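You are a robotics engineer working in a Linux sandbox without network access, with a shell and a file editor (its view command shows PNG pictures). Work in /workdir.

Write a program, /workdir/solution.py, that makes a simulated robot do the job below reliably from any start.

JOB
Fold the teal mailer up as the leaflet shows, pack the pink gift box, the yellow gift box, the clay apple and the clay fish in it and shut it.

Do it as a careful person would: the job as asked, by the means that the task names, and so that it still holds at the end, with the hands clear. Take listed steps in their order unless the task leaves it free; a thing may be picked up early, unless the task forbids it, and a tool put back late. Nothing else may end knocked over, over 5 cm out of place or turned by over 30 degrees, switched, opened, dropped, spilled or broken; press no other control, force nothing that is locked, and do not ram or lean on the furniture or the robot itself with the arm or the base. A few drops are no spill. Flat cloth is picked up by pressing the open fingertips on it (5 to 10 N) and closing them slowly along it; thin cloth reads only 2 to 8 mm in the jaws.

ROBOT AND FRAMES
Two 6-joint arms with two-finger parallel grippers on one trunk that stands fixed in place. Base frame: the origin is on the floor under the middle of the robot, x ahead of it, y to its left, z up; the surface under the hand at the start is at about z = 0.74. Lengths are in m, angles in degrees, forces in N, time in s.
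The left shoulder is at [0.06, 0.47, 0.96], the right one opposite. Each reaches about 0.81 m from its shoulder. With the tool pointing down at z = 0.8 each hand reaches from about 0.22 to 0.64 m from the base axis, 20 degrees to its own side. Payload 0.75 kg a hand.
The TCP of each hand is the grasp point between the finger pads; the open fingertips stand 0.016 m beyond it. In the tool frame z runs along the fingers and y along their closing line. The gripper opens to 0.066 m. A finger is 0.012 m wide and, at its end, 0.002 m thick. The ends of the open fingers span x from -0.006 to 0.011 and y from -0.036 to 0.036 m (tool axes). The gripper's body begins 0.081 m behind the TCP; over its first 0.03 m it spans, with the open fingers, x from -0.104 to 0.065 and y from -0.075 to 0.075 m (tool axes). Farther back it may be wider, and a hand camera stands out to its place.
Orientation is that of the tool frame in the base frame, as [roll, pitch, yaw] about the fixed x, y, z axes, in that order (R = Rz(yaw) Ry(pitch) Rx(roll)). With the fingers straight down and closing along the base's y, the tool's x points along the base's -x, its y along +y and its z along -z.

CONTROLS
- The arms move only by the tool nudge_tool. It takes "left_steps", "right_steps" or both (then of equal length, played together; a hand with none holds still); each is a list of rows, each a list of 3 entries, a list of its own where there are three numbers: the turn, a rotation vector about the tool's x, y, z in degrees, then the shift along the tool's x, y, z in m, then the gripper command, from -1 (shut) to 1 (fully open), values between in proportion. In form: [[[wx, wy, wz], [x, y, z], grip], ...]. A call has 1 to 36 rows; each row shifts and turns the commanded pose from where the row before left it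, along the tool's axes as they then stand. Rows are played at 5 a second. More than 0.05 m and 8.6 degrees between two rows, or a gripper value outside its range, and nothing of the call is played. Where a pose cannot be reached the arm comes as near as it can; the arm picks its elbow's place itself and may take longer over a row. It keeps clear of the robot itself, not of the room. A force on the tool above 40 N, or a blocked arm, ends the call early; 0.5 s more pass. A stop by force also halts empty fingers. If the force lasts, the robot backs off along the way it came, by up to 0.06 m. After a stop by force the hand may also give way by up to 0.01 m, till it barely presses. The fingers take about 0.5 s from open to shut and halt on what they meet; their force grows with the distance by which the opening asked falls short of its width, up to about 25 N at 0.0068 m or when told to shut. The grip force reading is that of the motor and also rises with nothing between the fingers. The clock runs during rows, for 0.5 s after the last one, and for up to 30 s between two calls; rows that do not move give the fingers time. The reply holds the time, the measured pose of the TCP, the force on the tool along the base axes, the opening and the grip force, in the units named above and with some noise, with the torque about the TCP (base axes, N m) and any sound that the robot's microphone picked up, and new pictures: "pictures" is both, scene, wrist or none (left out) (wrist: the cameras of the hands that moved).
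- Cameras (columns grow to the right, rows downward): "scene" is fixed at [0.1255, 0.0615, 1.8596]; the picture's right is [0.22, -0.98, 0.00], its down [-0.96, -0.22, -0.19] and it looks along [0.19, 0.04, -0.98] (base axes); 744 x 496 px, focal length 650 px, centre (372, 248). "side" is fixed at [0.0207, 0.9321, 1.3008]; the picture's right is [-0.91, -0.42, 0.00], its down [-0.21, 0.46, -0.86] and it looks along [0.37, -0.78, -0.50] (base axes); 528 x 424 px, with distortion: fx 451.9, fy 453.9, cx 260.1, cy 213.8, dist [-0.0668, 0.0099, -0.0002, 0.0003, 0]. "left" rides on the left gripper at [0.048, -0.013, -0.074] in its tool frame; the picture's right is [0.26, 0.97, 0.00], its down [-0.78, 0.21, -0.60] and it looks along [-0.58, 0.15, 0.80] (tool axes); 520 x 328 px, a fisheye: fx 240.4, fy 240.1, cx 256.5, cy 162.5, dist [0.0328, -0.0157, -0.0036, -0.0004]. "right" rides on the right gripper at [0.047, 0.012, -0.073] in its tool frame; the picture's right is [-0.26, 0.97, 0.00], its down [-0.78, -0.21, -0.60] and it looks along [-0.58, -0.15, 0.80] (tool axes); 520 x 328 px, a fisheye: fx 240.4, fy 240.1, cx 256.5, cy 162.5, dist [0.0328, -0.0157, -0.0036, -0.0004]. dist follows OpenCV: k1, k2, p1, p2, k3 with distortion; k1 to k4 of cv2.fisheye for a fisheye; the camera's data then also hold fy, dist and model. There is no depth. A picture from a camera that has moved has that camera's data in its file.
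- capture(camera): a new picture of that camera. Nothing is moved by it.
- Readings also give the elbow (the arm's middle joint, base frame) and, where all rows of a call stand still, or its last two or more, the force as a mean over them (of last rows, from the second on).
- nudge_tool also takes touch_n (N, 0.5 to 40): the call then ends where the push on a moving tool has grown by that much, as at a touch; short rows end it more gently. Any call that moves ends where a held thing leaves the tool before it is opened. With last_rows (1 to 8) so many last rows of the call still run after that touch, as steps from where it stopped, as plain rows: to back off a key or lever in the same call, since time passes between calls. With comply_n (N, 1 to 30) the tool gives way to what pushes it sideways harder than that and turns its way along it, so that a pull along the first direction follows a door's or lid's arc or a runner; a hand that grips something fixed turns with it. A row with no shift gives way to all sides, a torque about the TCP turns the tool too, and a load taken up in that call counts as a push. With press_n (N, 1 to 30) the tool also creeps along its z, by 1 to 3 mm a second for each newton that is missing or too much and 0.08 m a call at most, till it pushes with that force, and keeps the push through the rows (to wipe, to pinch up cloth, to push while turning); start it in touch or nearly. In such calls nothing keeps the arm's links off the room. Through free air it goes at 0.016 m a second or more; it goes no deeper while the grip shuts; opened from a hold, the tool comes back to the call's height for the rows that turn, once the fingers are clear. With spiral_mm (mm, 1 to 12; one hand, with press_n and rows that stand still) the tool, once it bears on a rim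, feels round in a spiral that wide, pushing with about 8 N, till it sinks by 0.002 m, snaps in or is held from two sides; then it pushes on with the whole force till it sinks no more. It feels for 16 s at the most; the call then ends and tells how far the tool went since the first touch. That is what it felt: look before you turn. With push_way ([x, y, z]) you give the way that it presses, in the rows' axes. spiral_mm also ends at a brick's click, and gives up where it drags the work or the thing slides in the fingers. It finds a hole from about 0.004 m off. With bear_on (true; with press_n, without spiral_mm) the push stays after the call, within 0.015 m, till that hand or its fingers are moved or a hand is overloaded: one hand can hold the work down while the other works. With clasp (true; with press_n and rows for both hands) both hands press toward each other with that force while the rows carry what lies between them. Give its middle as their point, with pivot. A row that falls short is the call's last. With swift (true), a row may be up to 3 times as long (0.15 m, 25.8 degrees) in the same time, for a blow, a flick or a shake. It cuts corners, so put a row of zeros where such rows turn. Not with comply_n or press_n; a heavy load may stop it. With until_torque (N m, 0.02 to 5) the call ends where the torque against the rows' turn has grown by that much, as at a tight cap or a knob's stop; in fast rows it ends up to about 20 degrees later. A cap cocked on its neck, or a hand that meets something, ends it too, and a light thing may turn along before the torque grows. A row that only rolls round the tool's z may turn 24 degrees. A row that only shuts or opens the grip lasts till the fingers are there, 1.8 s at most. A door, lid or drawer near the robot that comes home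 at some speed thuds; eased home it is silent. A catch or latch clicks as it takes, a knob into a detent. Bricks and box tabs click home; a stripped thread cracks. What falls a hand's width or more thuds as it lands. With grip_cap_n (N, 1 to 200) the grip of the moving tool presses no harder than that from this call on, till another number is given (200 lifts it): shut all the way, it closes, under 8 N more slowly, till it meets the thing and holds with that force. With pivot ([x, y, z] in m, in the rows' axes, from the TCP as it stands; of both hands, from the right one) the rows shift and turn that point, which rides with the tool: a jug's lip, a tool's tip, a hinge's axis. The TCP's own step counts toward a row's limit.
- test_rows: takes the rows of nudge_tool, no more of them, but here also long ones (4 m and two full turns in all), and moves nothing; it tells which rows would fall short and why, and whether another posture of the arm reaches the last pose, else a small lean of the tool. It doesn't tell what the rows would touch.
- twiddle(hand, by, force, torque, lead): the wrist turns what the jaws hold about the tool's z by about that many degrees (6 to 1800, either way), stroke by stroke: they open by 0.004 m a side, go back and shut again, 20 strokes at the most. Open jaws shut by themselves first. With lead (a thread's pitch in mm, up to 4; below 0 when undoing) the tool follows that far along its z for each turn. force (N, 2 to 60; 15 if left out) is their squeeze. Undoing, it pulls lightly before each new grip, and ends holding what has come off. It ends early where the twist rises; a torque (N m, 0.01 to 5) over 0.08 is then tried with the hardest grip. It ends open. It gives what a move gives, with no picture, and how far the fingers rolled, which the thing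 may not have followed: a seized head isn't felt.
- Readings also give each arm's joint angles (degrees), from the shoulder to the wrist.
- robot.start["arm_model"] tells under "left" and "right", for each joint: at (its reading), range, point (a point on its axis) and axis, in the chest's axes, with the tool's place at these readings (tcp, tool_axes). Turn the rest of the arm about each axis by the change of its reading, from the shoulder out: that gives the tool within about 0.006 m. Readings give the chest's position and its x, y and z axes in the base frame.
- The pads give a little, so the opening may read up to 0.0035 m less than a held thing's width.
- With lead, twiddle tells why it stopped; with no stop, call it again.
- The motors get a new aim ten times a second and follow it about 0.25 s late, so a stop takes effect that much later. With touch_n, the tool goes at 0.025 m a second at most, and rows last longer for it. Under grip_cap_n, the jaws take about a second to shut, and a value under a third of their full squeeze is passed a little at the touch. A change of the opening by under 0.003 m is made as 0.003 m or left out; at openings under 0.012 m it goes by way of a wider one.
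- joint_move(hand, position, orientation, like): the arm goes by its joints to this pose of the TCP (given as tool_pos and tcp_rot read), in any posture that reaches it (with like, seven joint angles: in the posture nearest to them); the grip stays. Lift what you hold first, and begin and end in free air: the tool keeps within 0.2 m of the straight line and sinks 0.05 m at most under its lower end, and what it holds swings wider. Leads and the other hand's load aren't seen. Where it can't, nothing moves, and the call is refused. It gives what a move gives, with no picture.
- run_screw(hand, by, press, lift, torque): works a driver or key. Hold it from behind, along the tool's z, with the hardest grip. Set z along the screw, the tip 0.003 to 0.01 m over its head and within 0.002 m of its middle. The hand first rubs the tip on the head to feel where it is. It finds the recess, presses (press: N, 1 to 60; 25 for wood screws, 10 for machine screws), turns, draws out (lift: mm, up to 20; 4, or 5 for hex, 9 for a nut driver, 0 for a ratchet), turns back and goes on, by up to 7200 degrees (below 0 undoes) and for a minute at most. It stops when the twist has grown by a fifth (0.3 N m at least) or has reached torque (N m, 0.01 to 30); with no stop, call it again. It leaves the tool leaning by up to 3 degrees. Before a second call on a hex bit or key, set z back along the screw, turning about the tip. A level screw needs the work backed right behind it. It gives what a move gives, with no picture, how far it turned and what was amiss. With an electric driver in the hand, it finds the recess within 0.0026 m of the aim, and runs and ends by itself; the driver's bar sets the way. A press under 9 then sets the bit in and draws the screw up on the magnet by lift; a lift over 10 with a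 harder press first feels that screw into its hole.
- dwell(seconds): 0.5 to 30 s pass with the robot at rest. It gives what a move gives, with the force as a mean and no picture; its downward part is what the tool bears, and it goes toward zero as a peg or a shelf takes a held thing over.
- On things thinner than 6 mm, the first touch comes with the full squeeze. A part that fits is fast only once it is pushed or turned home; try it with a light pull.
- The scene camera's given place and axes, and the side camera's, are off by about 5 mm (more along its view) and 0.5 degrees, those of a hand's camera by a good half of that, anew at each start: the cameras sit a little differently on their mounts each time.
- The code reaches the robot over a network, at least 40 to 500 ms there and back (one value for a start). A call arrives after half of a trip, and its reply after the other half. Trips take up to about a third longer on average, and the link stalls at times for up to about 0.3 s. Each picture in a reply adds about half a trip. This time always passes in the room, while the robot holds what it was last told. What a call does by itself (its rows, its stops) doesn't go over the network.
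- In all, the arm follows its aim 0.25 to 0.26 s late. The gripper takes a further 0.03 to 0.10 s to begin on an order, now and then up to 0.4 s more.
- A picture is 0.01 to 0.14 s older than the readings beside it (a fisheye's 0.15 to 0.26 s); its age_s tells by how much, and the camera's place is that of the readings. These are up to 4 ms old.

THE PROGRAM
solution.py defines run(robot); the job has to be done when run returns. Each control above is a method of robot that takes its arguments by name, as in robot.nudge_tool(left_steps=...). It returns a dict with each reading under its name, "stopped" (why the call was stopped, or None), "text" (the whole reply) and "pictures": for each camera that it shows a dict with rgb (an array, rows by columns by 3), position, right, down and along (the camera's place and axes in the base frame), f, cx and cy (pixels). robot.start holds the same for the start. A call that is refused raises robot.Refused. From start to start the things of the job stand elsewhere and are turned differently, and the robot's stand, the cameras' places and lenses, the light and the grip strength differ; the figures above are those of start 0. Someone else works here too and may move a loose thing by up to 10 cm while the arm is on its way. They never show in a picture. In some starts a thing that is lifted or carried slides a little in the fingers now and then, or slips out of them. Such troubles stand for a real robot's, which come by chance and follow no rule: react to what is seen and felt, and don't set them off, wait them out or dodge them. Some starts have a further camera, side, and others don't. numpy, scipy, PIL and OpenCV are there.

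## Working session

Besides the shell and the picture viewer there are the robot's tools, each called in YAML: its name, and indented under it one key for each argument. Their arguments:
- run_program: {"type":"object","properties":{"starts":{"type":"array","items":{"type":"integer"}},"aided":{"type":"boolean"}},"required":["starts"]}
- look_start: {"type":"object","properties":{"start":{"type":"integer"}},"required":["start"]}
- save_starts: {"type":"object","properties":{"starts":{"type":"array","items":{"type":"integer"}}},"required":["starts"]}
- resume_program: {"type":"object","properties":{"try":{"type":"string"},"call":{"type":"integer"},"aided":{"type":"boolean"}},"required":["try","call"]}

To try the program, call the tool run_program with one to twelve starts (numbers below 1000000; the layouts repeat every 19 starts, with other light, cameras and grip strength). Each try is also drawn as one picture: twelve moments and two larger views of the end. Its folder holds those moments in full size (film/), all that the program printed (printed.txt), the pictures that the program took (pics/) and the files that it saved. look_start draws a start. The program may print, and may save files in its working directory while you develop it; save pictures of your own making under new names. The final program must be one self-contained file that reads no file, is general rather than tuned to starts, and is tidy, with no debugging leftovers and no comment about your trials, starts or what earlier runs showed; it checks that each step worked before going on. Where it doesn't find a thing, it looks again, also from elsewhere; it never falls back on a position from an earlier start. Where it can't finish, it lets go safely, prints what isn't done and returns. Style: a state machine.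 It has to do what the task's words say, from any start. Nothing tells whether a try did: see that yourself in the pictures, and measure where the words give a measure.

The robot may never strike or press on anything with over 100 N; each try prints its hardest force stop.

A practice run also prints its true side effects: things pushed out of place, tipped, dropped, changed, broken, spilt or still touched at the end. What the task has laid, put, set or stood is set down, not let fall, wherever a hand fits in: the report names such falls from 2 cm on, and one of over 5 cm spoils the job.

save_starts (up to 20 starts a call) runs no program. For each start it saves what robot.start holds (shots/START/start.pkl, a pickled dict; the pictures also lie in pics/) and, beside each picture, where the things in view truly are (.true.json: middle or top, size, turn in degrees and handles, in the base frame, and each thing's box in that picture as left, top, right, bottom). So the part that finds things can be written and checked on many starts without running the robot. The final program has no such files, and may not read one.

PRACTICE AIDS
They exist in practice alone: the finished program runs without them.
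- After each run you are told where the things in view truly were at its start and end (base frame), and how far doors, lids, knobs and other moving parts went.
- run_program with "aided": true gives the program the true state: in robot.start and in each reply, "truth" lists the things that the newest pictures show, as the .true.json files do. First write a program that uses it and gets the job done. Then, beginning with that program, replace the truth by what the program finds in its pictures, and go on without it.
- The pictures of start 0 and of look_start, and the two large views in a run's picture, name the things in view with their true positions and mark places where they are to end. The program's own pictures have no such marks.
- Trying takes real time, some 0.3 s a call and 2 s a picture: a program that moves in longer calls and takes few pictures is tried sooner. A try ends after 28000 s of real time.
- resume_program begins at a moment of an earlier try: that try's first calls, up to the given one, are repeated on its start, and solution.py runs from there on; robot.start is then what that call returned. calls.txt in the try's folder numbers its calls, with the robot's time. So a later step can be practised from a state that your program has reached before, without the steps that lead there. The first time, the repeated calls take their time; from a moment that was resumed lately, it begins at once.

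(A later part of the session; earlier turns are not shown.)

View /workdir/s106.png

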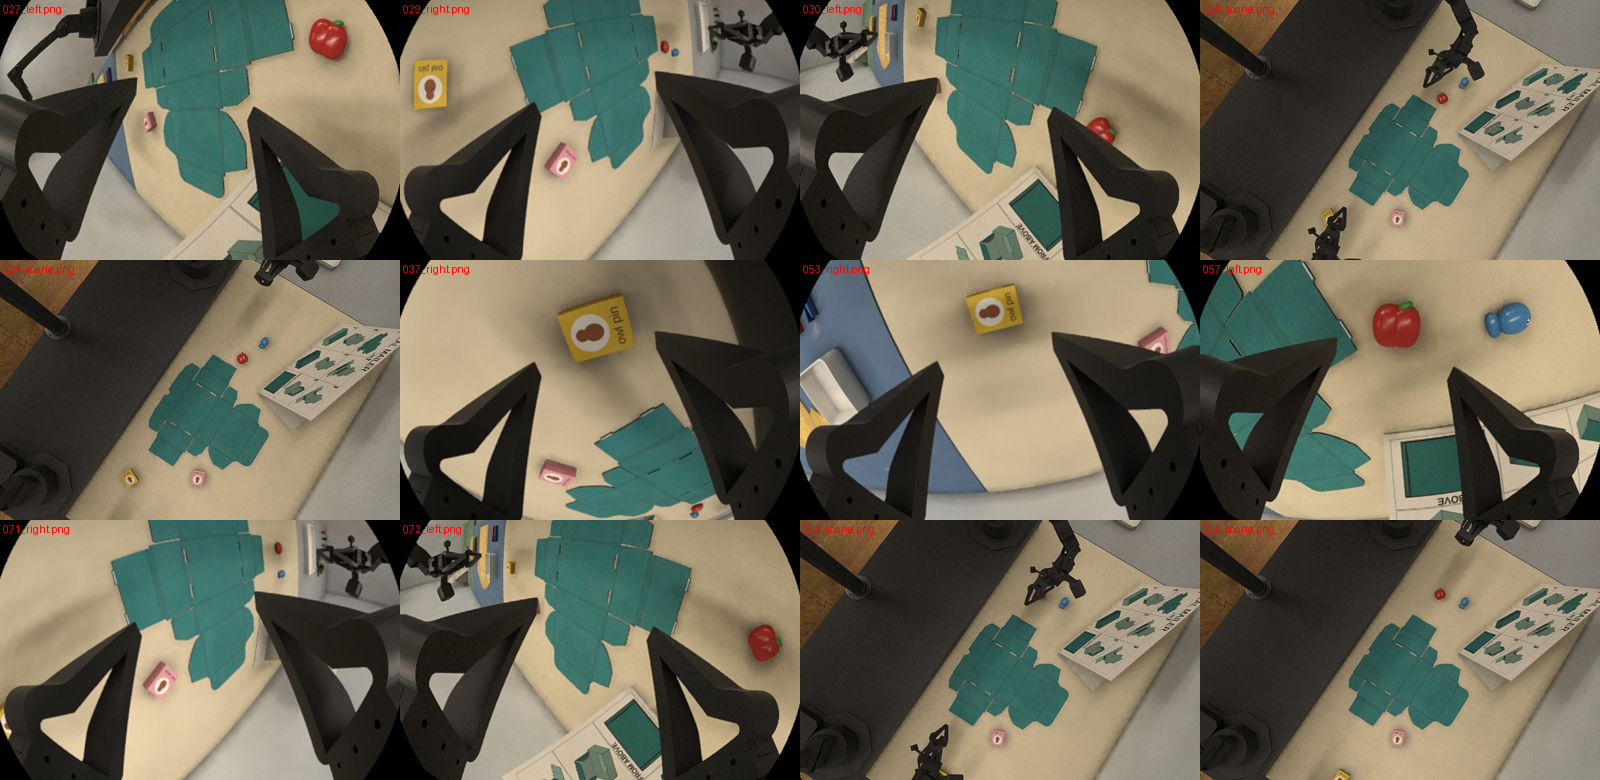

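View /workdir/s109.png

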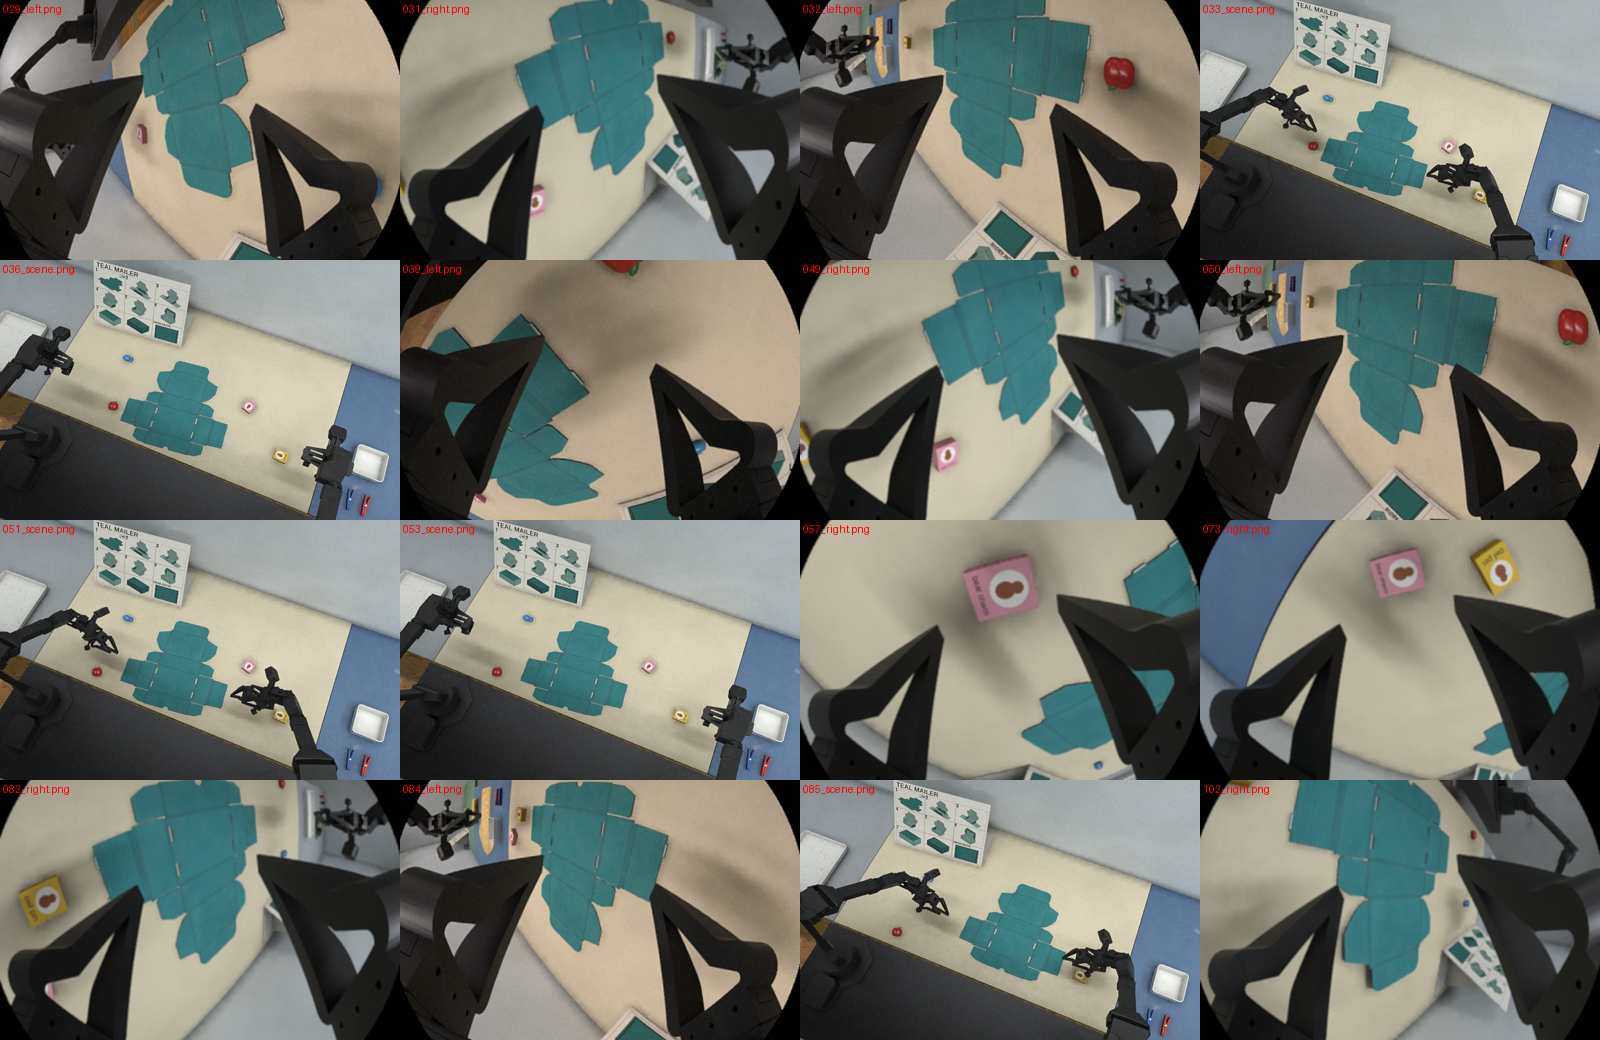

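run_program:
  starts: [110,111,112,113,114,115,116,117,118]

```text
start 110: the program ran to its end; ended at 1468 s after 546 calls; force stops 0; side effects: none; picture: runs/099_start110/film.png
truly, at the start (base frame, m): teal mailer middle [0.324, 0.02, 0.741], turned -108.0 degrees; pink gift box middle [0.319, -0.263, 0.749], turned -15.0 degrees; teal mailer inside top [0.328, 0.019, 0.743], turned -108.0 degrees; yellow gift box middle [0.422, -0.23, 0.749], turned -157.0 degrees; clay apple middle [0.462, 0.417, 0.749], turned 20.0 degrees; clay fish middle [0.333, 0.384, 0.75], turned 164.0 degrees; teal mailer left inner wall middle [0.38, 0.199, 0.741], turned to 0.0 degrees (shut 90.0, open 0.0); teal mailer left wall top middle [0.371, 0.169, 0.741], turned to 0.0 degrees (shut 90.0, open 0.0); teal mailer left outer wall middle [0.361, 0.137, 0.741], turned to -0.0 degrees (shut 90.0, open 0.0); teal mailer left back ear middle [0.442, 0.104, 0.741], turned to 0.0 degrees (shut 90.0, open 0.0); teal mailer left front ear middle [0.275, 0.157, 0.741], turned to -0.0 degrees (shut 90.0, open 0.0); teal mailer right outer wall middle [0.287, -0.097, 0.741], turned to -0.0 degrees (shut 90.0, open 0.0); teal mailer right wall top middle [0.277, -0.129, 0.741], turned to 0.0 degrees (shut 90.0, open 0.0); teal mailer left lid wing middle [0.523, 0.066, 0.741], turned to 0.0 degrees (shut 90.0, open 0.0); teal mailer right inner wall middle [0.267, -0.159, 0.741], turned to 0.0 degrees (shut 90.0, open 0.0); teal mailer right front ear middle [0.206, -0.064, 0.741], turned to -0.0 degrees (shut 90.0, open 0.0)
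truly, at the end (base frame, m): teal mailer middle [0.408, -0.005, 0.741], turned -85.0 degrees; pink gift box middle [0.444, -0.033, 0.752], turned 8.0 degrees; teal mailer inside top [0.412, -0.005, 0.743], turned -85.0 degrees; yellow gift box middle [0.397, -0.03, 0.752], turned 5.0 degrees; clay apple middle [0.44, 0.035, 0.752], turned -38.0 degrees; clay fish middle [0.391, 0.033, 0.753], turned 93.0 degrees; teal mailer left wall top middle [0.4, 0.085, 0.8], turned to 91.0 degrees (shut 90.0, open 0.0); teal mailer right wall top middle [0.416, -0.095, 0.801], turned to 84.7 degrees (shut 90.0, open 0.0); teal mailer left outer wall middle [0.4, 0.088, 0.771], turned to 89.5 degrees (shut 90.0, open 0.0); teal mailer right front ear middle [0.383, -0.098, 0.77], turned to 89.5 degrees (shut 90.0, open 0.0); teal mailer left front ear middle [0.367, 0.082, 0.77], turned to 89.5 degrees (shut 90.0, open 0.0); teal mailer left inner wall middle [0.4, 0.081, 0.771], turned to 88.3 degrees (shut 90.0, open 0.0); teal mailer right outer wall middle [0.416, -0.098, 0.771], turned to 89.5 degrees (shut 90.0, open 0.0); teal mailer left lid wing middle [0.402, 0.072, 0.777], turned to 103.2 degrees (shut 90.0, open 0.0); teal mailer left back ear middle [0.432, 0.088, 0.769], turned to 89.5 degrees (shut 90.0, open 0.0); teal mailer right inner wall middle [0.416, -0.091, 0.772], turned to 94.6 degrees (shut 90.0, open 0.0)
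truly, parts that move: teal mailer left inner wall turns from 90 (shut) to 0 (open) degrees: 0 at the start, 0 to 110.9 on the way, 88.3 at the end; teal mailer left wall top turns from 90 (shut) to 0 (open) degrees: 0 at the start, 0 to 96.2 on the way, 91 at the end; teal mailer left outer wall turns from 90 (shut) to 0 (open) degrees: -0 at the start, -0 to 90.4 on the way, 89.5 at the end; teal mailer left back ear turns from 90 (shut) to 0 (open) degrees: 0 at the start, -5.9 to 152.8 on the way, 89.5 at the end; teal mailer left front ear turns from 90 (shut) to 0 (open) degrees: -0 at the start, -14.8 to 144.8 on the way, 89.5 at the end; teal mailer right outer wall turns from 90 (shut) to 0 (open) degrees: -0 at the start, -0 to 90.3 on the way, 89.5 at the end; teal mailer right wall top turns from 90 (shut) to 0 (open) degrees: 0 at the start, 0 to 108.4 on the way, 84.7 at the end; teal mailer left lid wing turns from 90 (shut) to 0 (open) degrees: 0 at the start, -3.8 to 172 on the way, 103.2 at the end
The mailer is folded, packed and shut.

start 111: the program ran to its end; ended at 1536 s after 577 calls; force stops 0; side effects: none; picture: runs/099_start111/film.png
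truly, at the start (base frame, m): teal mailer middle [0.371, 0.041, 0.741], turned -53.0 degrees; pink gift box middle [0.325, -0.202, 0.749], turned -48.0 degrees; teal mailer inside top [0.375, 0.043, 0.743], turned -53.0 degrees; yellow gift box middle [0.449, -0.263, 0.749], turned 71.0 degrees; clay apple middle [0.441, 0.424, 0.749], turned -122.0 degrees; clay fish middle [0.401, 0.333, 0.75], turned -168.0 degrees; teal mailer left lid wing middle [0.45, 0.23, 0.741], turned to 0.0 degrees (shut 90.0, open 0.0); teal mailer left back ear middle [0.371, 0.186, 0.741], turned to 0.0 degrees (shut 90.0, open 0.0); teal mailer right front ear middle [0.371, -0.104, 0.741], turned to -0.0 degrees (shut 90.0, open 0.0); teal mailer lid middle [0.512, 0.146, 0.741], turned to -0.0 degrees (shut 90.0, open 0.0); teal mailer tuck flap middle [0.578, 0.196, 0.741], turned to -0.0 degrees (shut 90.0, open 0.0); teal mailer front wall middle [0.301, -0.012, 0.741], turned to 0.0 degrees (shut 90.0, open 0.0); teal mailer right outer wall middle [0.445, -0.057, 0.741], turned to -0.0 degrees (shut 90.0, open 0.0); mailer leaflet middle [0.709, 0.33, 0.873], turned -77.0 degrees; teal mailer back wall middle [0.442, 0.094, 0.741], turned to -0.0 degrees (shut 90.0, open 0.0); teal mailer right wall top middle [0.465, -0.084, 0.741], turned to 0.0 degrees (shut 90.0, open 0.0)
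truly, at the end (base frame, m): teal mailer middle [0.406, -0.004, 0.741], turned -82.0 degrees; pink gift box middle [0.444, -0.033, 0.752], turned 12.0 degrees; teal mailer inside top [0.41, -0.003, 0.743], turned -82.0 degrees; yellow gift box middle [0.395, -0.033, 0.752], turned -173.0 degrees; clay apple middle [0.435, 0.037, 0.752], turned 153.0 degrees; clay fish middle [0.385, 0.034, 0.753], turned 95.0 degrees; teal mailer left wall top middle [0.394, 0.086, 0.8], turned to 92.7 degrees (shut 90.0, open 0.0); teal mailer right wall top middle [0.418, -0.093, 0.801], turned to 89.4 degrees (shut 90.0, open 0.0); teal mailer left outer wall middle [0.393, 0.089, 0.771], turned to 89.5 degrees (shut 90.0, open 0.0); teal mailer left front ear middle [0.361, 0.081, 0.77], turned to 89.5 degrees (shut 90.0, open 0.0); teal mailer left inner wall middle [0.394, 0.082, 0.771], turned to 86.6 degrees (shut 90.0, open 0.0); teal mailer left back ear middle [0.426, 0.09, 0.769], turned to 89.5 degrees (shut 90.0, open 0.0); teal mailer right front ear middle [0.385, -0.097, 0.77], turned to 89.5 degrees (shut 90.0, open 0.0); teal mailer left lid wing middle [0.396, 0.073, 0.777], turned to 103.2 degrees (shut 90.0, open 0.0); teal mailer right outer wall middle [0.419, -0.096, 0.771], turned to 89.5 degrees (shut 90.0, open 0.0); teal mailer right inner wall middle [0.418, -0.089, 0.772], turned to 90.0 degrees (shut 90.0, open 0.0)
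truly, parts that move: teal mailer left lid wing turns from 90 (shut) to 0 (open) degrees: 0 at the start, -5 to 172 on the way, 103.2 at the end; teal mailer left back ear turns from 90 (shut) to 0 (open) degrees: 0 at the start, -6.4 to 147.2 on the way, 89.5 at the end; teal mailer right front ear turns from 90 (shut) to 0 (open) degrees: -0 at the start, -14.3 to 143.2 on the way, 89.5 at the end; teal mailer lid turns from 90 (shut) to 0 (open) degrees: -0 at the start, -24.9 to 91.3 on the way, 91.3 at the end; teal mailer tuck flap turns from 90 (shut) to 0 (open) degrees: -0 at the start, -0 to 115.7 on the way, 88.2 at the end; teal mailer front wall turns from 90 (shut) to 0 (open) degrees: 0 at the start, 0 to 141.6 on the way, 89.4 at the end; teal mailer right outer wall turns from 90 (shut) to 0 (open) degrees: -0 at the start, -0 to 90.1 on the way, 89.5 at the end; teal mailer back wall turns from 90 (shut) to 0 (open) degrees: -0 at the start, -0.4 to 91.3 on the way, 91 at the end
The mailer is folded, packed and shut.

start 112: the program ran to its end; ended at 1522 s after 583 calls; force stops 0; side effects: none; picture: runs/099_start112/film.png
truly, at the start (base frame, m): teal mailer middle [0.34, 0.082, 0.741], turned -110.0 degrees; pink gift box middle [0.295, -0.238, 0.749], turned 57.0 degrees; teal mailer inside top [0.344, 0.08, 0.743], turned -110.0 degrees; yellow gift box middle [0.418, -0.233, 0.749], turned -142.0 degrees; clay apple middle [0.287, 0.298, 0.749], turned 106.0 degrees; clay fish middle [0.47, 0.326, 0.75], turned -51.0 degrees; teal mailer right back ear middle [0.381, -0.057, 0.741], turned to 0.0 degrees (shut 90.0, open 0.0); teal mailer right outer wall middle [0.297, -0.033, 0.741], turned to -0.0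 degrees (shut 90.0, open 0.0); teal mailer right wall top middle [0.286, -0.064, 0.741], turned to 0.0 degrees (shut 90.0, open 0.0); teal mailer right inner wall middle [0.274, -0.095, 0.741], turned to 0.0 degrees (shut 90.0, open 0.0); teal mailer left inner wall middle [0.406, 0.258, 0.741], turned to 0.0 degrees (shut 90.0, open 0.0); teal mailer left wall top middle [0.394, 0.228, 0.741], turned to 0.0 degrees (shut 90.0, open 0.0); teal mailer right lid wing middle [0.469, -0.077, 0.741], turned to 0.0 degrees (shut 90.0, open 0.0); teal mailer back wall middle [0.423, 0.051, 0.741], turned to -0.0 degrees (shut 90.0, open 0.0); teal mailer left outer wall middle [0.383, 0.197, 0.741], turned to -0.0 degrees (shut 90.0, open 0.0); teal mailer right front ear middle [0.218, 0.003, 0.741], turned to -0.0 degrees (shut 90.0, open 0.0)
truly, at the end (base frame, m): teal mailer middle [0.401, -0.008, 0.741], turned -82.0 degrees; pink gift box middle [0.436, -0.041, 0.752], turned -170.0 degrees; teal mailer inside top [0.405, -0.008, 0.743], turned -82.0 degrees; yellow gift box middle [0.389, -0.036, 0.752], turned 7.0 degrees; clay apple middle [0.429, 0.032, 0.752], turned -45.0 degrees; clay fish middle [0.382, 0.028, 0.753], turned -84.0 degrees; teal mailer left wall top middle [0.389, 0.081, 0.801], turned to 89.9 degrees (shut 90.0, open 0.0); teal mailer right wall top middle [0.413, -0.098, 0.801], turned to 87.4 degrees (shut 90.0, open 0.0); teal mailer left outer wall middle [0.389, 0.085, 0.771], turned to 89.5 degrees (shut 90.0, open 0.0); teal mailer right front ear middle [0.38, -0.102, 0.77], turned to 89.5 degrees (shut 90.0, open 0.0); teal mailer left front ear middle [0.356, 0.077, 0.77], turned to 89.5 degrees (shut 90.0, open 0.0); teal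 mailer left inner wall middle [0.39, 0.078, 0.772], turned to 89.4 degrees (shut 90.0, open 0.0); teal mailer right outer wall middle [0.413, -0.101, 0.771], turned to 89.5 degrees (shut 90.0, open 0.0); teal mailer left back ear middle [0.421, 0.085, 0.769], turned to 89.5 degrees (shut 90.0, open 0.0); teal mailer left lid wing middle [0.391, 0.068, 0.777], turned to 103.3 degrees (shut 90.0, open 0.0); teal mailer right inner wall middle [0.412, -0.094, 0.772], turned to 91.9 degrees (shut 90.0, open 0.0)
truly, parts that move: teal mailer right back ear turns from 90 (shut) to 0 (open) degrees: 0 at the start, -1.2 to 152.3 on the way, 89.5 at the end; teal mailer right outer wall turns from 90 (shut) to 0 (open) degrees: -0 at the start, -0 to 89.9 on the way, 89.5 at the end; teal mailer right wall top turns from 90 (shut) to 0 (open) degrees: 0 at the start, 0 to 112.3 on the way, 87.4 at the end; teal mailer right inner wall turns from 90 (shut) to 0 (open) degrees: 0 at the start, 0 to 106.4 on the way, 91.9 at the end; teal mailer left inner wall turns from 90 (shut) to 0 (open) degrees: 0 at the start, 0 to 109.8 on the way, 89.4 at the end; teal mailer left wall top turns from 90 (shut) to 0 (open) degrees: 0 at the start, 0 to 95.6 on the way, 89.9 at the end; teal mailer right lid wing turns from 90 (shut) to 0 (open) degrees: 0 at the start, -15.6 to 172 on the way, 103 at the end; teal mailer back wall turns from 90 (shut) to 0 (open) degrees: -0 at the start, -0.4 to 91.3 on the way, 90.9 at the end
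The mailer is folded, packed and shut.

start 113: the program ran to its end; ended at 1398 s after 582 calls; force stops 0; side effects: none; picture: runs/099_start113/film.png
truly, at the start (base frame, m): teal mailer middle [0.274, -0.018, 0.741], turned -84.0 degrees; pink gift box middle [0.345, -0.35, 0.749], turned -4.0 degrees; teal mailer inside top [0.278, -0.018, 0.743], turned -84.0 degrees; yellow gift box middle [0.246, -0.304, 0.749], turned 23.0 degrees; clay apple middle [0.337, 0.325, 0.749], turned 31.0 degrees; clay fish middle [0.405, 0.235, 0.75], turned 6.0 degrees; teal mailer left back ear middle [0.348, 0.106, 0.741], turned to 0.0 degrees (shut 90.0, open 0.0); teal mailer left outer wall middle [0.261, 0.104, 0.741], turned to -0.0 degrees (shut 90.0, open 0.0); teal mailer left wall top middle [0.257, 0.137, 0.741], turned to 0.0 degrees (shut 90.0, open 0.0); teal mailer right inner wall middle [0.293, -0.205, 0.741], turned to 0.0 degrees (shut 90.0, open 0.0); teal mailer left lid wing middle [0.438, 0.104, 0.741], turned to 0.0 degrees (shut 90.0, open 0.0); teal mailer right wall top middle [0.29, -0.173, 0.741], turned to 0.0 degrees (shut 90.0, open 0.0); teal mailer left inner wall middle [0.254, 0.169, 0.741], turned to 0.0 degrees (shut 90.0, open 0.0); teal mailer right back ear middle [0.373, -0.124, 0.741], turned to 0.0 degrees (shut 90.0, open 0.0); teal mailer right outer wall middle [0.287, -0.141, 0.741], turned to -0.0 degrees (shut 90.0, open 0.0); teal mailer back wall middle [0.362, -0.009, 0.741], turned to -0.0 degrees (shut 90.0, open 0.0)
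truly, at the end (base frame, m): teal mailer middle [0.415, -0.01, 0.741], turned -79.0 degrees; pink gift box middle [0.449, -0.035, 0.752], turned -171.0 degrees; teal mailer inside top [0.419, -0.009, 0.743], turned -79.0 degrees; yellow gift box middle [0.403, -0.042, 0.752], turned 9.0 degrees; clay apple middle [0.443, 0.032, 0.752], turned -81.0 degrees; clay fish middle [0.394, 0.023, 0.753], turned -82.0 degrees; teal mailer left wall top middle [0.398, 0.079, 0.8], turned to 92.8 degrees (shut 90.0, open 0.0); teal mailer right wall top middle [0.432, -0.098, 0.801], turned to 90.1 degrees (shut 90.0, open 0.0); teal mailer left outer wall middle [0.398, 0.082, 0.771], turned to 89.5 degrees (shut 90.0, open 0.0); teal mailer right front ear middle [0.399, -0.104, 0.77], turned to 89.5 degrees (shut 90.0, open 0.0); teal mailer left inner wall middle [0.399, 0.075, 0.771], turned to 86.5 degrees (shut 90.0, open 0.0); teal mailer left front ear middle [0.366, 0.073, 0.77], turned to 89.5 degrees (shut 90.0, open 0.0); teal mailer left back ear middle [0.43, 0.085, 0.769], turned to 89.5 degrees (shut 90.0, open 0.0); teal mailer left lid wing middle [0.401, 0.066, 0.777], turned to 103.2 degrees (shut 90.0, open 0.0); teal mailer right outer wall middle [0.432, -0.102, 0.771], turned to 89.5 degrees (shut 90.0, open 0.0); teal mailer right inner wall middle [0.431, -0.095, 0.771], turned to 89.2 degrees (shut 90.0, open 0.0)
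truly, parts that move: teal mailer left back ear turns from 90 (shut) to 0 (open) degrees: 0 at the start, -6 to 148.3 on the way, 89.5 at the end; teal mailer left outer wall turns from 90 (shut) to 0 (open) degrees: -0 at the start, -0.1 to 90.4 on the way, 89.5 at the end; teal mailer left wall top turns from 90 (shut) to 0 (open) degrees: 0 at the start, 0 to 98.8 on the way, 92.8 at the end; teal mailer right inner wall turns from 90 (shut) to 0 (open) degrees: 0 at the start, 0 to 110.4 on the way, 89.2 at the end; teal mailer left lid wing turns from 90 (shut) to 0 (open) degrees: 0 at the start, -6.2 to 172 on the way, 103.2 at the end; teal mailer right wall top turns from 90 (shut) to 0 (open) degrees: 0 at the start, 0 to 111.5 on the way, 90.1 at the end; teal mailer left inner wall turns from 90 (shut) to 0 (open) degrees: 0 at the start, 0 to 109.3 on the way, 86.5 at the end; teal mailer right back ear turns from 90 (shut) to 0 (open) degrees: 0 at the start, -1.2 to 155 on the way, 89.5 at the end
The mailer is folded, packed and shut.

start 114: the program ran to its end; ended at 1393 s after 563 calls; force stops 0; side effects: none; picture: runs/099_start114/film.png
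truly, at the start (base frame, m): teal mailer middle [0.28, 0.13, 0.741], turned -118.0 degrees; pink gift box middle [0.339, -0.322, 0.749], turned 116.0 degrees; teal mailer inside top [0.284, 0.128, 0.743], turned -118.0 degrees; yellow gift box middle [0.466, -0.186, 0.749], turned -135.0 degrees; clay apple middle [0.237, 0.473, 0.749], turned 124.0 degrees; clay fish middle [0.394, 0.474, 0.75], turned -27.0 degrees; teal mailer right lid wing middle [0.388, -0.044, 0.741], turned to 0.0 degrees (shut 90.0, open 0.0); teal mailer right back ear middle [0.303, -0.014, 0.741], turned to 0.0 degrees (shut 90.0, open 0.0); teal mailer left inner wall middle [0.368, 0.296, 0.741], turned to 0.0 degrees (shut 90.0, open 0.0); teal mailer lid middle [0.436, 0.048, 0.741], turned to -0.0 degrees (shut 90.0, open 0.0); teal mailer back wall middle [0.359, 0.088, 0.741], turned to -0.0 degrees (shut 90.0, open 0.0); teal mailer left wall top middle [0.353, 0.268, 0.741], turned to 0.0 degrees (shut 90.0, open 0.0); teal mailer left front ear middle [0.258, 0.273, 0.741], turned to -0.0 degrees (shut 90.0, open 0.0); teal mailer left outer wall middle [0.338, 0.239, 0.741], turned to -0.0 degrees (shut 90.0, open 0.0); teal mailer right outer wall middle [0.223, 0.021, 0.741], turned to -0.0 degrees (shut 90.0, open 0.0); teal mailer right wall top middle [0.208, -0.008, 0.741], turned to 0.0 degrees (shut 90.0, open 0.0)
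truly, at the end (base frame, m): teal mailer middle [0.416, -0.004, 0.741], turned -78.0 degrees; pink gift box middle [0.45, -0.033, 0.752], turned -168.0 degrees; teal mailer inside top [0.42, -0.003, 0.743], turned -78.0 degrees; yellow gift box middle [0.404, -0.036, 0.752], turned 11.0 degrees; clay apple middle [0.435, 0.036, 0.752], turned -49.0 degrees; clay fish middle [0.385, 0.027, 0.753], turned 99.0 degrees; teal mailer left wall top middle [0.397, 0.084, 0.8], turned to 91.9 degrees (shut 90.0, open 0.0); teal mailer left outer wall middle [0.396, 0.088, 0.771], turned to 89.5 degrees (shut 90.0, open 0.0); teal mailer right wall top middle [0.435, -0.092, 0.801], turned to 87.6 degrees (shut 90.0, open 0.0); teal mailer left inner wall middle [0.398, 0.081, 0.771], turned to 87.4 degrees (shut 90.0, open 0.0); teal mailer left back ear middle [0.428, 0.091, 0.769], turned to 89.5 degrees (shut 90.0, open 0.0); teal mailer left front ear middle [0.364, 0.077, 0.77], turned to 89.5 degrees (shut 90.0, open 0.0); teal mailer left lid wing middle [0.4, 0.072, 0.777], turned to 103.2 degrees (shut 90.0, open 0.0); teal mailer right front ear middle [0.402, -0.099, 0.77], turned to 89.5 degrees (shut 90.0, open 0.0); teal mailer right outer wall middle [0.435, -0.095, 0.771], turned to 89.5 degrees (shut 90.0, open 0.0); teal mailer right inner wall middle [0.434, -0.088, 0.772], turned to 91.7 degrees (shut 90.0, open 0.0)
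truly, parts that move: teal mailer right lid wing turns from 90 (shut) to 0 (open) degrees: 0 at the start, -22.8 to 172 on the way, 102.9 at the end; teal mailer right back ear turns from 90 (shut) to 0 (open) degrees: 0 at the start, -1.2 to 155.4 on the way, 89.5 at the end; teal mailer left inner wall turns from 90 (shut) to 0 (open) degrees: 0 at the start, 0 to 111.6 on the way, 87.4 at the end; teal mailer lid turns from 90 (shut) to 0 (open) degrees: -0 at the start, -20.8 to 91.4 on the way, 91.4 at the end; teal mailer back wall turns from 90 (shut) to 0 (open) degrees: -0 at the start, -0.3 to 91.3 on the way, 91 at the end; teal mailer left wall top turns from 90 (shut) to 0 (open) degrees: 0 at the start, 0 to 98.7 on the way, 91.9 at the end; teal mailer left front ear turns from 90 (shut) to 0 (open) degrees: -0 at the start, -18.5 to 145.8 on the way, 89.5 at the end; teal mailer left outer wall turns from 90 (shut) to 0 (open) degrees: -0 at the start, -0 to 90.4 on the way, 89.5 at the end
The mailer is folded, packed and shut.

start 115: the program ran to its end; ended at 1572 s after 608 calls; force stops 0; side effects: none; picture: runs/099_start115/film.png
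truly, at the start (base frame, m): teal mailer middle [0.312, -0.005, 0.741], turned -74.0 degrees; pink gift box middle [0.49, -0.186, 0.749], turned -25.0 degrees; teal mailer inside top [0.315, -0.004, 0.743], turned -74.0 degrees; yellow gift box middle [0.315, -0.309, 0.749], turned -174.0 degrees; clay apple middle [0.486, 0.245, 0.749], turned 130.0 degrees; clay fish middle [0.306, 0.339, 0.75], turned -48.0 degrees; teal mailer right inner wall middle [0.363, -0.186, 0.741], turned to 0.0 degrees (shut 90.0, open 0.0); teal mailer right wall top middle [0.355, -0.155, 0.741], turned to 0.0 degrees (shut 90.0, open 0.0); teal mailer right outer wall middle [0.345, -0.124, 0.741], turned to -0.0 degrees (shut 90.0, open 0.0); teal mailer right back ear middle [0.427, -0.093, 0.741], turned to 0.0 degrees (shut 90.0, open 0.0); teal mailer right front ear middle [0.26, -0.141, 0.741], turned to -0.0 degrees (shut 90.0, open 0.0); teal mailer left back ear middle [0.363, 0.13, 0.741], turned to 0.0 degrees (shut 90.0, open 0.0); teal mailer left wall top middle [0.268, 0.144, 0.741], turned to 0.0 degrees (shut 90.0, open 0.0); teal mailer left outer wall middle [0.278, 0.113, 0.741], turned to -0.0 degrees (shut 90.0, open 0.0); teal mailer left inner wall middle [0.26, 0.175, 0.741], turned to 0.0 degrees (shut 90.0, open 0.0); teal mailer right lid wing middle [0.51, -0.056, 0.741], turned to 0.0 degrees (shut 90.0, open 0.0)
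truly, at the end (base frame, m): teal mailer middle [0.407, -0.003, 0.741], turned -81.0 degrees; pink gift box middle [0.437, -0.029, 0.752], turned 9.0 degrees; teal mailer inside top [0.411, -0.002, 0.743], turned -81.0 degrees; yellow gift box middle [0.393, -0.034, 0.752], turned 6.0 degrees; clay apple middle [0.431, 0.037, 0.752], turned 81.0 degrees; clay fish middle [0.385, 0.032, 0.753], turned 94.0 degrees; teal mailer left wall top middle [0.393, 0.086, 0.801], turned to 89.1 degrees (shut 90.0, open 0.0); teal mailer right wall top middle [0.421, -0.092, 0.801], turned to 86.6 degrees (shut 90.0, open 0.0); teal mailer right front ear middle [0.388, -0.097, 0.77], turned to 89.5 degrees (shut 90.0, open 0.0); teal mailer left outer wall middle [0.392, 0.09, 0.771], turned to 89.5 degrees (shut 90.0, open 0.0); teal mailer left inner wall middle [0.393, 0.083, 0.772], turned to 90.2 degrees (shut 90.0, open 0.0); teal mailer left front ear middle [0.36, 0.081, 0.77], turned to 89.5 degrees (shut 90.0, open 0.0); teal mailer left back ear middle [0.425, 0.091, 0.769], turned to 89.5 degrees (shut 90.0, open 0.0); teal mailer right outer wall middle [0.422, -0.095, 0.771], turned to 89.5 degrees (shut 90.0, open 0.0); teal mailer left lid wing middle [0.395, 0.073, 0.777], turned to 103.2 degrees (shut 90.0, open 0.0); teal mailer right inner wall middle [0.42, -0.088, 0.772], turned to 92.7 degrees (shut 90.0, open 0.0)
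truly, parts that move: teal mailer right inner wall turns from 90 (shut) to 0 (open) degrees: 0 at the start, 0 to 109.8 on the way, 92.7 at the end; teal mailer right wall top turns from 90 (shut) to 0 (open) degrees: 0 at the start, 0 to 112.5 on the way, 86.6 at the end; teal mailer right outer wall turns from 90 (shut) to 0 (open) degrees: -0 at the start, -0 to 90.2 on the way, 89.5 at the end; teal mailer right back ear turns from 90 (shut) to 0 (open) degrees: 0 at the start, -1.2 to 151.8 on the way, 89.5 at the end; teal mailer right front ear turns from 90 (shut) to 0 (open) degrees: -0 at the start, -13.6 to 144.9 on the way, 89.5 at the end; teal mailer left back ear turns from 90 (shut) to 0 (open) degrees: 0 at the start, -5.3 to 149.7 on the way, 89.5 at the end; teal mailer left wall top turns from 90 (shut) to 0 (open) degrees: 0 at the start, 0 to 101.1 on the way, 89.1 at the end; teal mailer left outer wall turns from 90 (shut) to 0 (open) degrees: -0 at the start, -0.1 to 90.4 on the way, 89.5 at the end
park was interrupted: the yellow gift box is not in the fingers
tuck_in was interrupted: stopped in row 1 (right hand): the held thing left the tool; the commanded pose is now the measured one
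The mailer is folded, packed and shut.

start 116: the program ran to its end; ended at 1492 s after 603 calls; force stops 0; side effects: none; picture: runs/099_start116/film.png
truly, at the start (base frame, m): teal mailer middle [0.316, 0.062, 0.741], turned -120.0 degrees; pink gift box middle [0.375, -0.287, 0.749], turned -160.0 degrees; teal mailer inside top [0.32, 0.06, 0.743], turned -120.0 degrees; yellow gift box middle [0.33, -0.212, 0.749], turned 97.0 degrees; clay apple middle [0.475, 0.3, 0.749], turned 95.0 degrees; clay fish middle [0.383, 0.331, 0.75], turned 42.0 degrees; teal mailer right back ear middle [0.334, -0.082, 0.741], turned to 0.0 degrees (shut 90.0, open 0.0); teal mailer left inner wall middle [0.41, 0.225, 0.741], turned to 0.0 degrees (shut 90.0, open 0.0); teal mailer right lid wing middle [0.418, -0.116, 0.741], turned to 0.0 degrees (shut 90.0, open 0.0); teal mailer left wall top middle [0.394, 0.197, 0.741], turned to 0.0 degrees (shut 90.0, open 0.0); teal mailer right wall top middle [0.239, -0.073, 0.741], turned to 0.0 degrees (shut 90.0, open 0.0); teal mailer right outer wall middle [0.255, -0.045, 0.741], turned to -0.0 degrees (shut 90.0, open 0.0); teal mailer right inner wall middle [0.223, -0.101, 0.741], turned to 0.0 degrees (shut 90.0, open 0.0); mailer leaflet middle [0.684, 0.281, 0.873], turned -75.0 degrees; teal mailer left outer wall middle [0.378, 0.169, 0.741], turned to -0.0 degrees (shut 90.0, open 0.0); teal mailer back wall middle [0.393, 0.018, 0.741], turned to -0.0 degrees (shut 90.0, open 0.0)
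truly, at the end (base frame, m): teal mailer middle [0.414, -0.006, 0.741], turned -81.0 degrees; pink gift box middle [0.444, -0.032, 0.752], turned 10.0 degrees; teal mailer inside top [0.418, -0.005, 0.743], turned -81.0 degrees; yellow gift box middle [0.397, -0.034, 0.752], turned -173.0 degrees; clay apple middle [0.439, 0.036, 0.752], turned 78.0 degrees; clay fish middle [0.393, 0.032, 0.753], turned -85.0 degrees; teal mailer left wall top middle [0.4, 0.083, 0.801], turned to 85.6 degrees (shut 90.0, open 0.0); teal mailer right wall top middle [0.427, -0.095, 0.801], turned to 88.7 degrees (shut 90.0, open 0.0); teal mailer left outer wall middle [0.4, 0.087, 0.771], turned to 89.5 degrees (shut 90.0, open 0.0); teal mailer right front ear middle [0.395, -0.1, 0.77], turned to 89.5 degrees (shut 90.0, open 0.0); teal mailer left front ear middle [0.368, 0.078, 0.77], turned to 89.5 degrees (shut 90.0, open 0.0); teal mailer left inner wall middle [0.401, 0.079, 0.772], turned to 93.7 degrees (shut 90.0, open 0.0); teal mailer right outer wall middle [0.428, -0.098, 0.771], turned to 89.5 degrees (shut 90.0, open 0.0); teal mailer left back ear middle [0.432, 0.088, 0.769], turned to 89.5 degrees (shut 90.0, open 0.0); teal mailer left lid wing middle [0.403, 0.07, 0.777], turned to 103.2 degrees (shut 90.0, open 0.0); teal mailer right inner wall middle [0.427, -0.091, 0.772], turned to 90.6 degrees (shut 90.0, open 0.0)
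truly, parts that move: teal mailer right back ear turns from 90 (shut) to 0 (open) degrees: 0 at the start, -1.1 to 152.3 on the way, 89.5 at the end; teal mailer left inner wall turns from 90 (shut) to 0 (open) degrees: 0 at the start, 0 to 110.1 on the way, 93.7 at the end; teal mailer right lid wing turns from 90 (shut) to 0 (open) degrees: 0 at the start, -13.7 to 172 on the way, 102.8 at the end; teal mailer left wall top turns from 90 (shut) to 0 (open) degrees: 0 at the start, 0 to 98.3 on the way, 85.6 at the end; teal mailer right wall top turns from 90 (shut) to 0 (open) degrees: 0 at the start, 0 to 110.3 on the way, 88.7 at the end; teal mailer right outer wall turns from 90 (shut) to 0 (open) degrees: -0 at the start, -0 to 89.9 on the way, 89.5 at the end; teal mailer right inner wall turns from 90 (shut) to 0 (open) degrees: 0 at the start, 0 to 108.1 on the way, 90.6 at the end; teal mailer left outer wall turns from 90 (shut) to 0 (open) degrees: -0 at the start, -0 to 90.2 on the way, 89.5 at the end
pack was interrupted: the clay apple is not in the fingers
The mailer is folded, packed and shut.

start 117: the program ran to its end; ended at 1602 s after 567 calls; force stops 0; side effects: none; picture: runs/099_start117/film.png
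truly, at the start (base frame, m): teal mailer middle [0.373, 0.16, 0.741], turned -148.0 degrees; pink gift box middle [0.254, -0.17, 0.749], turned -65.0 degrees; teal mailer inside top [0.375, 0.156, 0.743], turned -148.0 degrees; yellow gift box middle [0.418, -0.205, 0.749], turned 73.0 degrees; clay apple middle [0.268, 0.448, 0.749], turned 15.0 degrees; clay fish middle [0.536, 0.398, 0.75], turned -1.0 degrees; teal mailer right lid wing middle [0.377, -0.045, 0.741], turned to 0.0 degrees (shut 90.0, open 0.0); teal mailer right back ear middle [0.32, 0.025, 0.741], turned to 0.0 degrees (shut 90.0, open 0.0); teal mailer lid middle [0.465, 0.01, 0.741], turned to -0.0 degrees (shut 90.0, open 0.0); teal mailer back wall middle [0.42, 0.084, 0.741], turned to -0.0 degrees (shut 90.0, open 0.0); teal mailer tuck flap middle [0.509, -0.061, 0.741], turned to -0.0 degrees (shut 90.0, open 0.0); teal mailer right outer wall middle [0.269, 0.095, 0.741], turned to -0.0 degrees (shut 90.0, open 0.0); teal mailer right wall top middle [0.241, 0.078, 0.741], turned to 0.0 degrees (shut 90.0, open 0.0); teal mailer right inner wall middle [0.213, 0.061, 0.741], turned to 0.0 degrees (shut 90.0, open 0.0); teal mailer left lid wing middle [0.554, 0.064, 0.741], turned to 0.0 degrees (shut 90.0, open 0.0); teal mailer left front ear middle [0.427, 0.295, 0.741], turned to -0.0 degrees (shut 90.0, open 0.0)
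truly, at the end (base frame, m): teal mailer middle [0.413, 0.0, 0.741], turned -83.0 degrees; pink gift box middle [0.449, -0.029, 0.752], turned 6.0 degrees; teal mailer inside top [0.417, 0.0, 0.743], turned -83.0 degrees; yellow gift box middle [0.403, -0.032, 0.752], turned -174.0 degrees; clay apple middle [0.443, 0.04, 0.752], turned -170.0 degrees; clay fish middle [0.397, 0.036, 0.753], turned -87.0 degrees; teal mailer left wall top middle [0.402, 0.089, 0.801], turned to 88.0 degrees (shut 90.0, open 0.0); teal mailer right wall top middle [0.423, -0.09, 0.801], turned to 89.8 degrees (shut 90.0, open 0.0); teal mailer left outer wall middle [0.402, 0.093, 0.771], turned to 89.5 degrees (shut 90.0, open 0.0); teal mailer left front ear middle [0.37, 0.085, 0.77], turned to 89.5 degrees (shut 90.0, open 0.0); teal mailer left inner wall middle [0.403, 0.085, 0.772], turned to 91.3 degrees (shut 90.0, open 0.0); teal mailer right front ear middle [0.39, -0.094, 0.77], turned to 89.5 degrees (shut 90.0, open 0.0); teal mailer left back ear middle [0.435, 0.093, 0.769], turned to 89.5 degrees (shut 90.0, open 0.0); teal mailer left lid wing middle [0.404, 0.076, 0.777], turned to 103.2 degrees (shut 90.0, open 0.0); teal mailer right outer wall middle [0.423, -0.093, 0.771], turned to 89.5 degrees (shut 90.0, open 0.0); teal mailer right inner wall middle [0.423, -0.086, 0.772], turned to 89.9 degrees (shut 90.0, open 0.0)
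truly, parts that move: teal mailer right lid wing turns from 90 (shut) to 0 (open) degrees: 0 at the start, -19.1 to 172 on the way, 102.9 at the end; teal mailer right back ear turns from 90 (shut) to 0 (open) degrees: 0 at the start, -1.1 to 151.1 on the way, 89.5 at the end; teal mailer lid turns from 90 (shut) to 0 (open) degrees: -0 at the start, -23.8 to 91.3 on the way, 91.3 at the end; teal mailer back wall turns from 90 (shut) to 0 (open) degrees: -0 at the start, -0.4 to 91.3 on the way, 91 at the end; teal mailer tuck flap turns from 90 (shut) to 0 (open) degrees: -0 at the start, -0 to 115.7 on the way, 88.2 at the end; teal mailer right outer wall turns from 90 (shut) to 0 (open) degrees: -0 at the start, -0 to 90 on the way, 89.5 at the end; teal mailer right wall top turns from 90 (shut) to 0 (open) degrees: 0 at the start, 0 to 112.9 on the way, 89.8 at the end; teal mailer right inner wall turns from 90 (shut) to 0 (open) degrees: 0 at the start, 0 to 110.7 on the way, 89.9 at the end
The mailer is folded, packed and shut.

start 118: the program ran to its end; ended at 1562 s after 558 calls; force stops 0; side effects: none; picture: runs/099_start118/film.png
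truly, at the start (base frame, m): teal mailer middle [0.306, 0.055, 0.741], turned -96.0 degrees; pink gift box middle [0.261, -0.273, 0.749], turned -41.0 degrees; teal mailer inside top [0.31, 0.054, 0.743], turned -96.0 degrees; yellow gift box middle [0.495, -0.156, 0.749], turned 20.0 degrees; clay apple middle [0.255, 0.459, 0.749], turned -113.0 degrees; clay fish middle [0.429, 0.359, 0.75], turned 60.0 degrees; teal mailer right outer wall middle [0.294, -0.068, 0.741], turned to -0.0 degrees (shut 90.0, open 0.0); teal mailer right wall top middle [0.29, -0.101, 0.741], turned to 0.0 degrees (shut 90.0, open 0.0); teal mailer right inner wall middle [0.287, -0.133, 0.741], turned to 0.0 degrees (shut 90.0, open 0.0); teal mailer right front ear middle [0.208, -0.052, 0.741], turned to -0.0 degrees (shut 90.0, open 0.0); teal mailer right back ear middle [0.381, -0.07, 0.741], turned to 0.0 degrees (shut 90.0, open 0.0); teal mailer front wall middle [0.218, 0.063, 0.741], turned to 0.0 degrees (shut 90.0, open 0.0); teal mailer back wall middle [0.394, 0.046, 0.741], turned to -0.0 degrees (shut 90.0, open 0.0); teal mailer left inner wall middle [0.325, 0.242, 0.741], turned to 0.0 degrees (shut 90.0, open 0.0); teal mailer left wall top middle [0.322, 0.21, 0.741], turned to 0.0 degrees (shut 90.0, open 0.0); mailer leaflet middle [0.648, 0.344, 0.873], turned -75.0 degrees
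truly, at the end (base frame, m): teal mailer middle [0.397, -0.005, 0.741], turned -79.0 degrees; pink gift box middle [0.43, -0.031, 0.752], turned 12.0 degrees; teal mailer inside top [0.401, -0.004, 0.743], turned -79.0 degrees; yellow gift box middle [0.385, -0.035, 0.752], turned 11.0 degrees; clay apple middle [0.422, 0.037, 0.752], turned 92.0 degrees; clay fish middle [0.374, 0.03, 0.753], turned -82.0 degrees; teal mailer left wall top middle [0.38, 0.084, 0.801], turned to 88.8 degrees (shut 90.0, open 0.0); teal mailer right wall top middle [0.414, -0.093, 0.801], turned to 90.2 degrees (shut 90.0, open 0.0); teal mailer left outer wall middle [0.379, 0.087, 0.771], turned to 89.5 degrees (shut 90.0, open 0.0); teal mailer left back ear middle [0.411, 0.09, 0.769], turned to 89.5 degrees (shut 90.0, open 0.0); teal mailer right front ear middle [0.382, -0.099, 0.77], turned to 89.5 degrees (shut 90.0, open 0.0); teal mailer left inner wall middle [0.38, 0.08, 0.772], turned to 90.5 degrees (shut 90.0, open 0.0); teal mailer left lid wing middle [0.383, 0.071, 0.777], turned to 103.2 degrees (shut 90.0, open 0.0); teal mailer left front ear middle [0.347, 0.077, 0.77], turned to 89.5 degrees (shut 90.0, open 0.0); teal mailer right outer wall middle [0.415, -0.096, 0.771], turned to 89.6 degrees (shut 90.0, open 0.0); teal mailer right inner wall middle [0.414, -0.09, 0.771], turned to 89.8 degrees (shut 90.0, open 0.0)
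truly, parts that move: teal mailer right outer wall turns from 90 (shut) to 0 (open) degrees: -0 at the start, -0 to 90.4 on the way, 89.6 at the end; teal mailer right wall top turns from 90 (shut) to 0 (open) degrees: 0 at the start, 0 to 112.3 on the way, 90.2 at the end; teal mailer right inner wall turns from 90 (shut) to 0 (open) degrees: 0 at the start, 0 to 109.6 on the way, 89.8 at the end; teal mailer right front ear turns from 90 (shut) to 0 (open) degrees: -0 at the start, -20 to 145.5 on the way, 89.5 at the end; teal mailer right back ear turns from 90 (shut) to 0 (open) degrees: 0 at the start, -1.2 to 151.2 on the way, 89.5 at the end; teal mailer front wall turns from 90 (shut) to 0 (open) degrees: 0 at the start, 0 to 143.5 on the way, 89.4 at the end; teal mailer back wall turns from 90 (shut) to 0 (open) degrees: -0 at the start, -0.4 to 91.3 on the way, 90.8 at the end; teal mailer left inner wall turns from 90 (shut) to 0 (open) degrees: 0 at the start, 0 to 109.3 on the way, 90.5 at the end
The mailer is folded, packed and shut.
```

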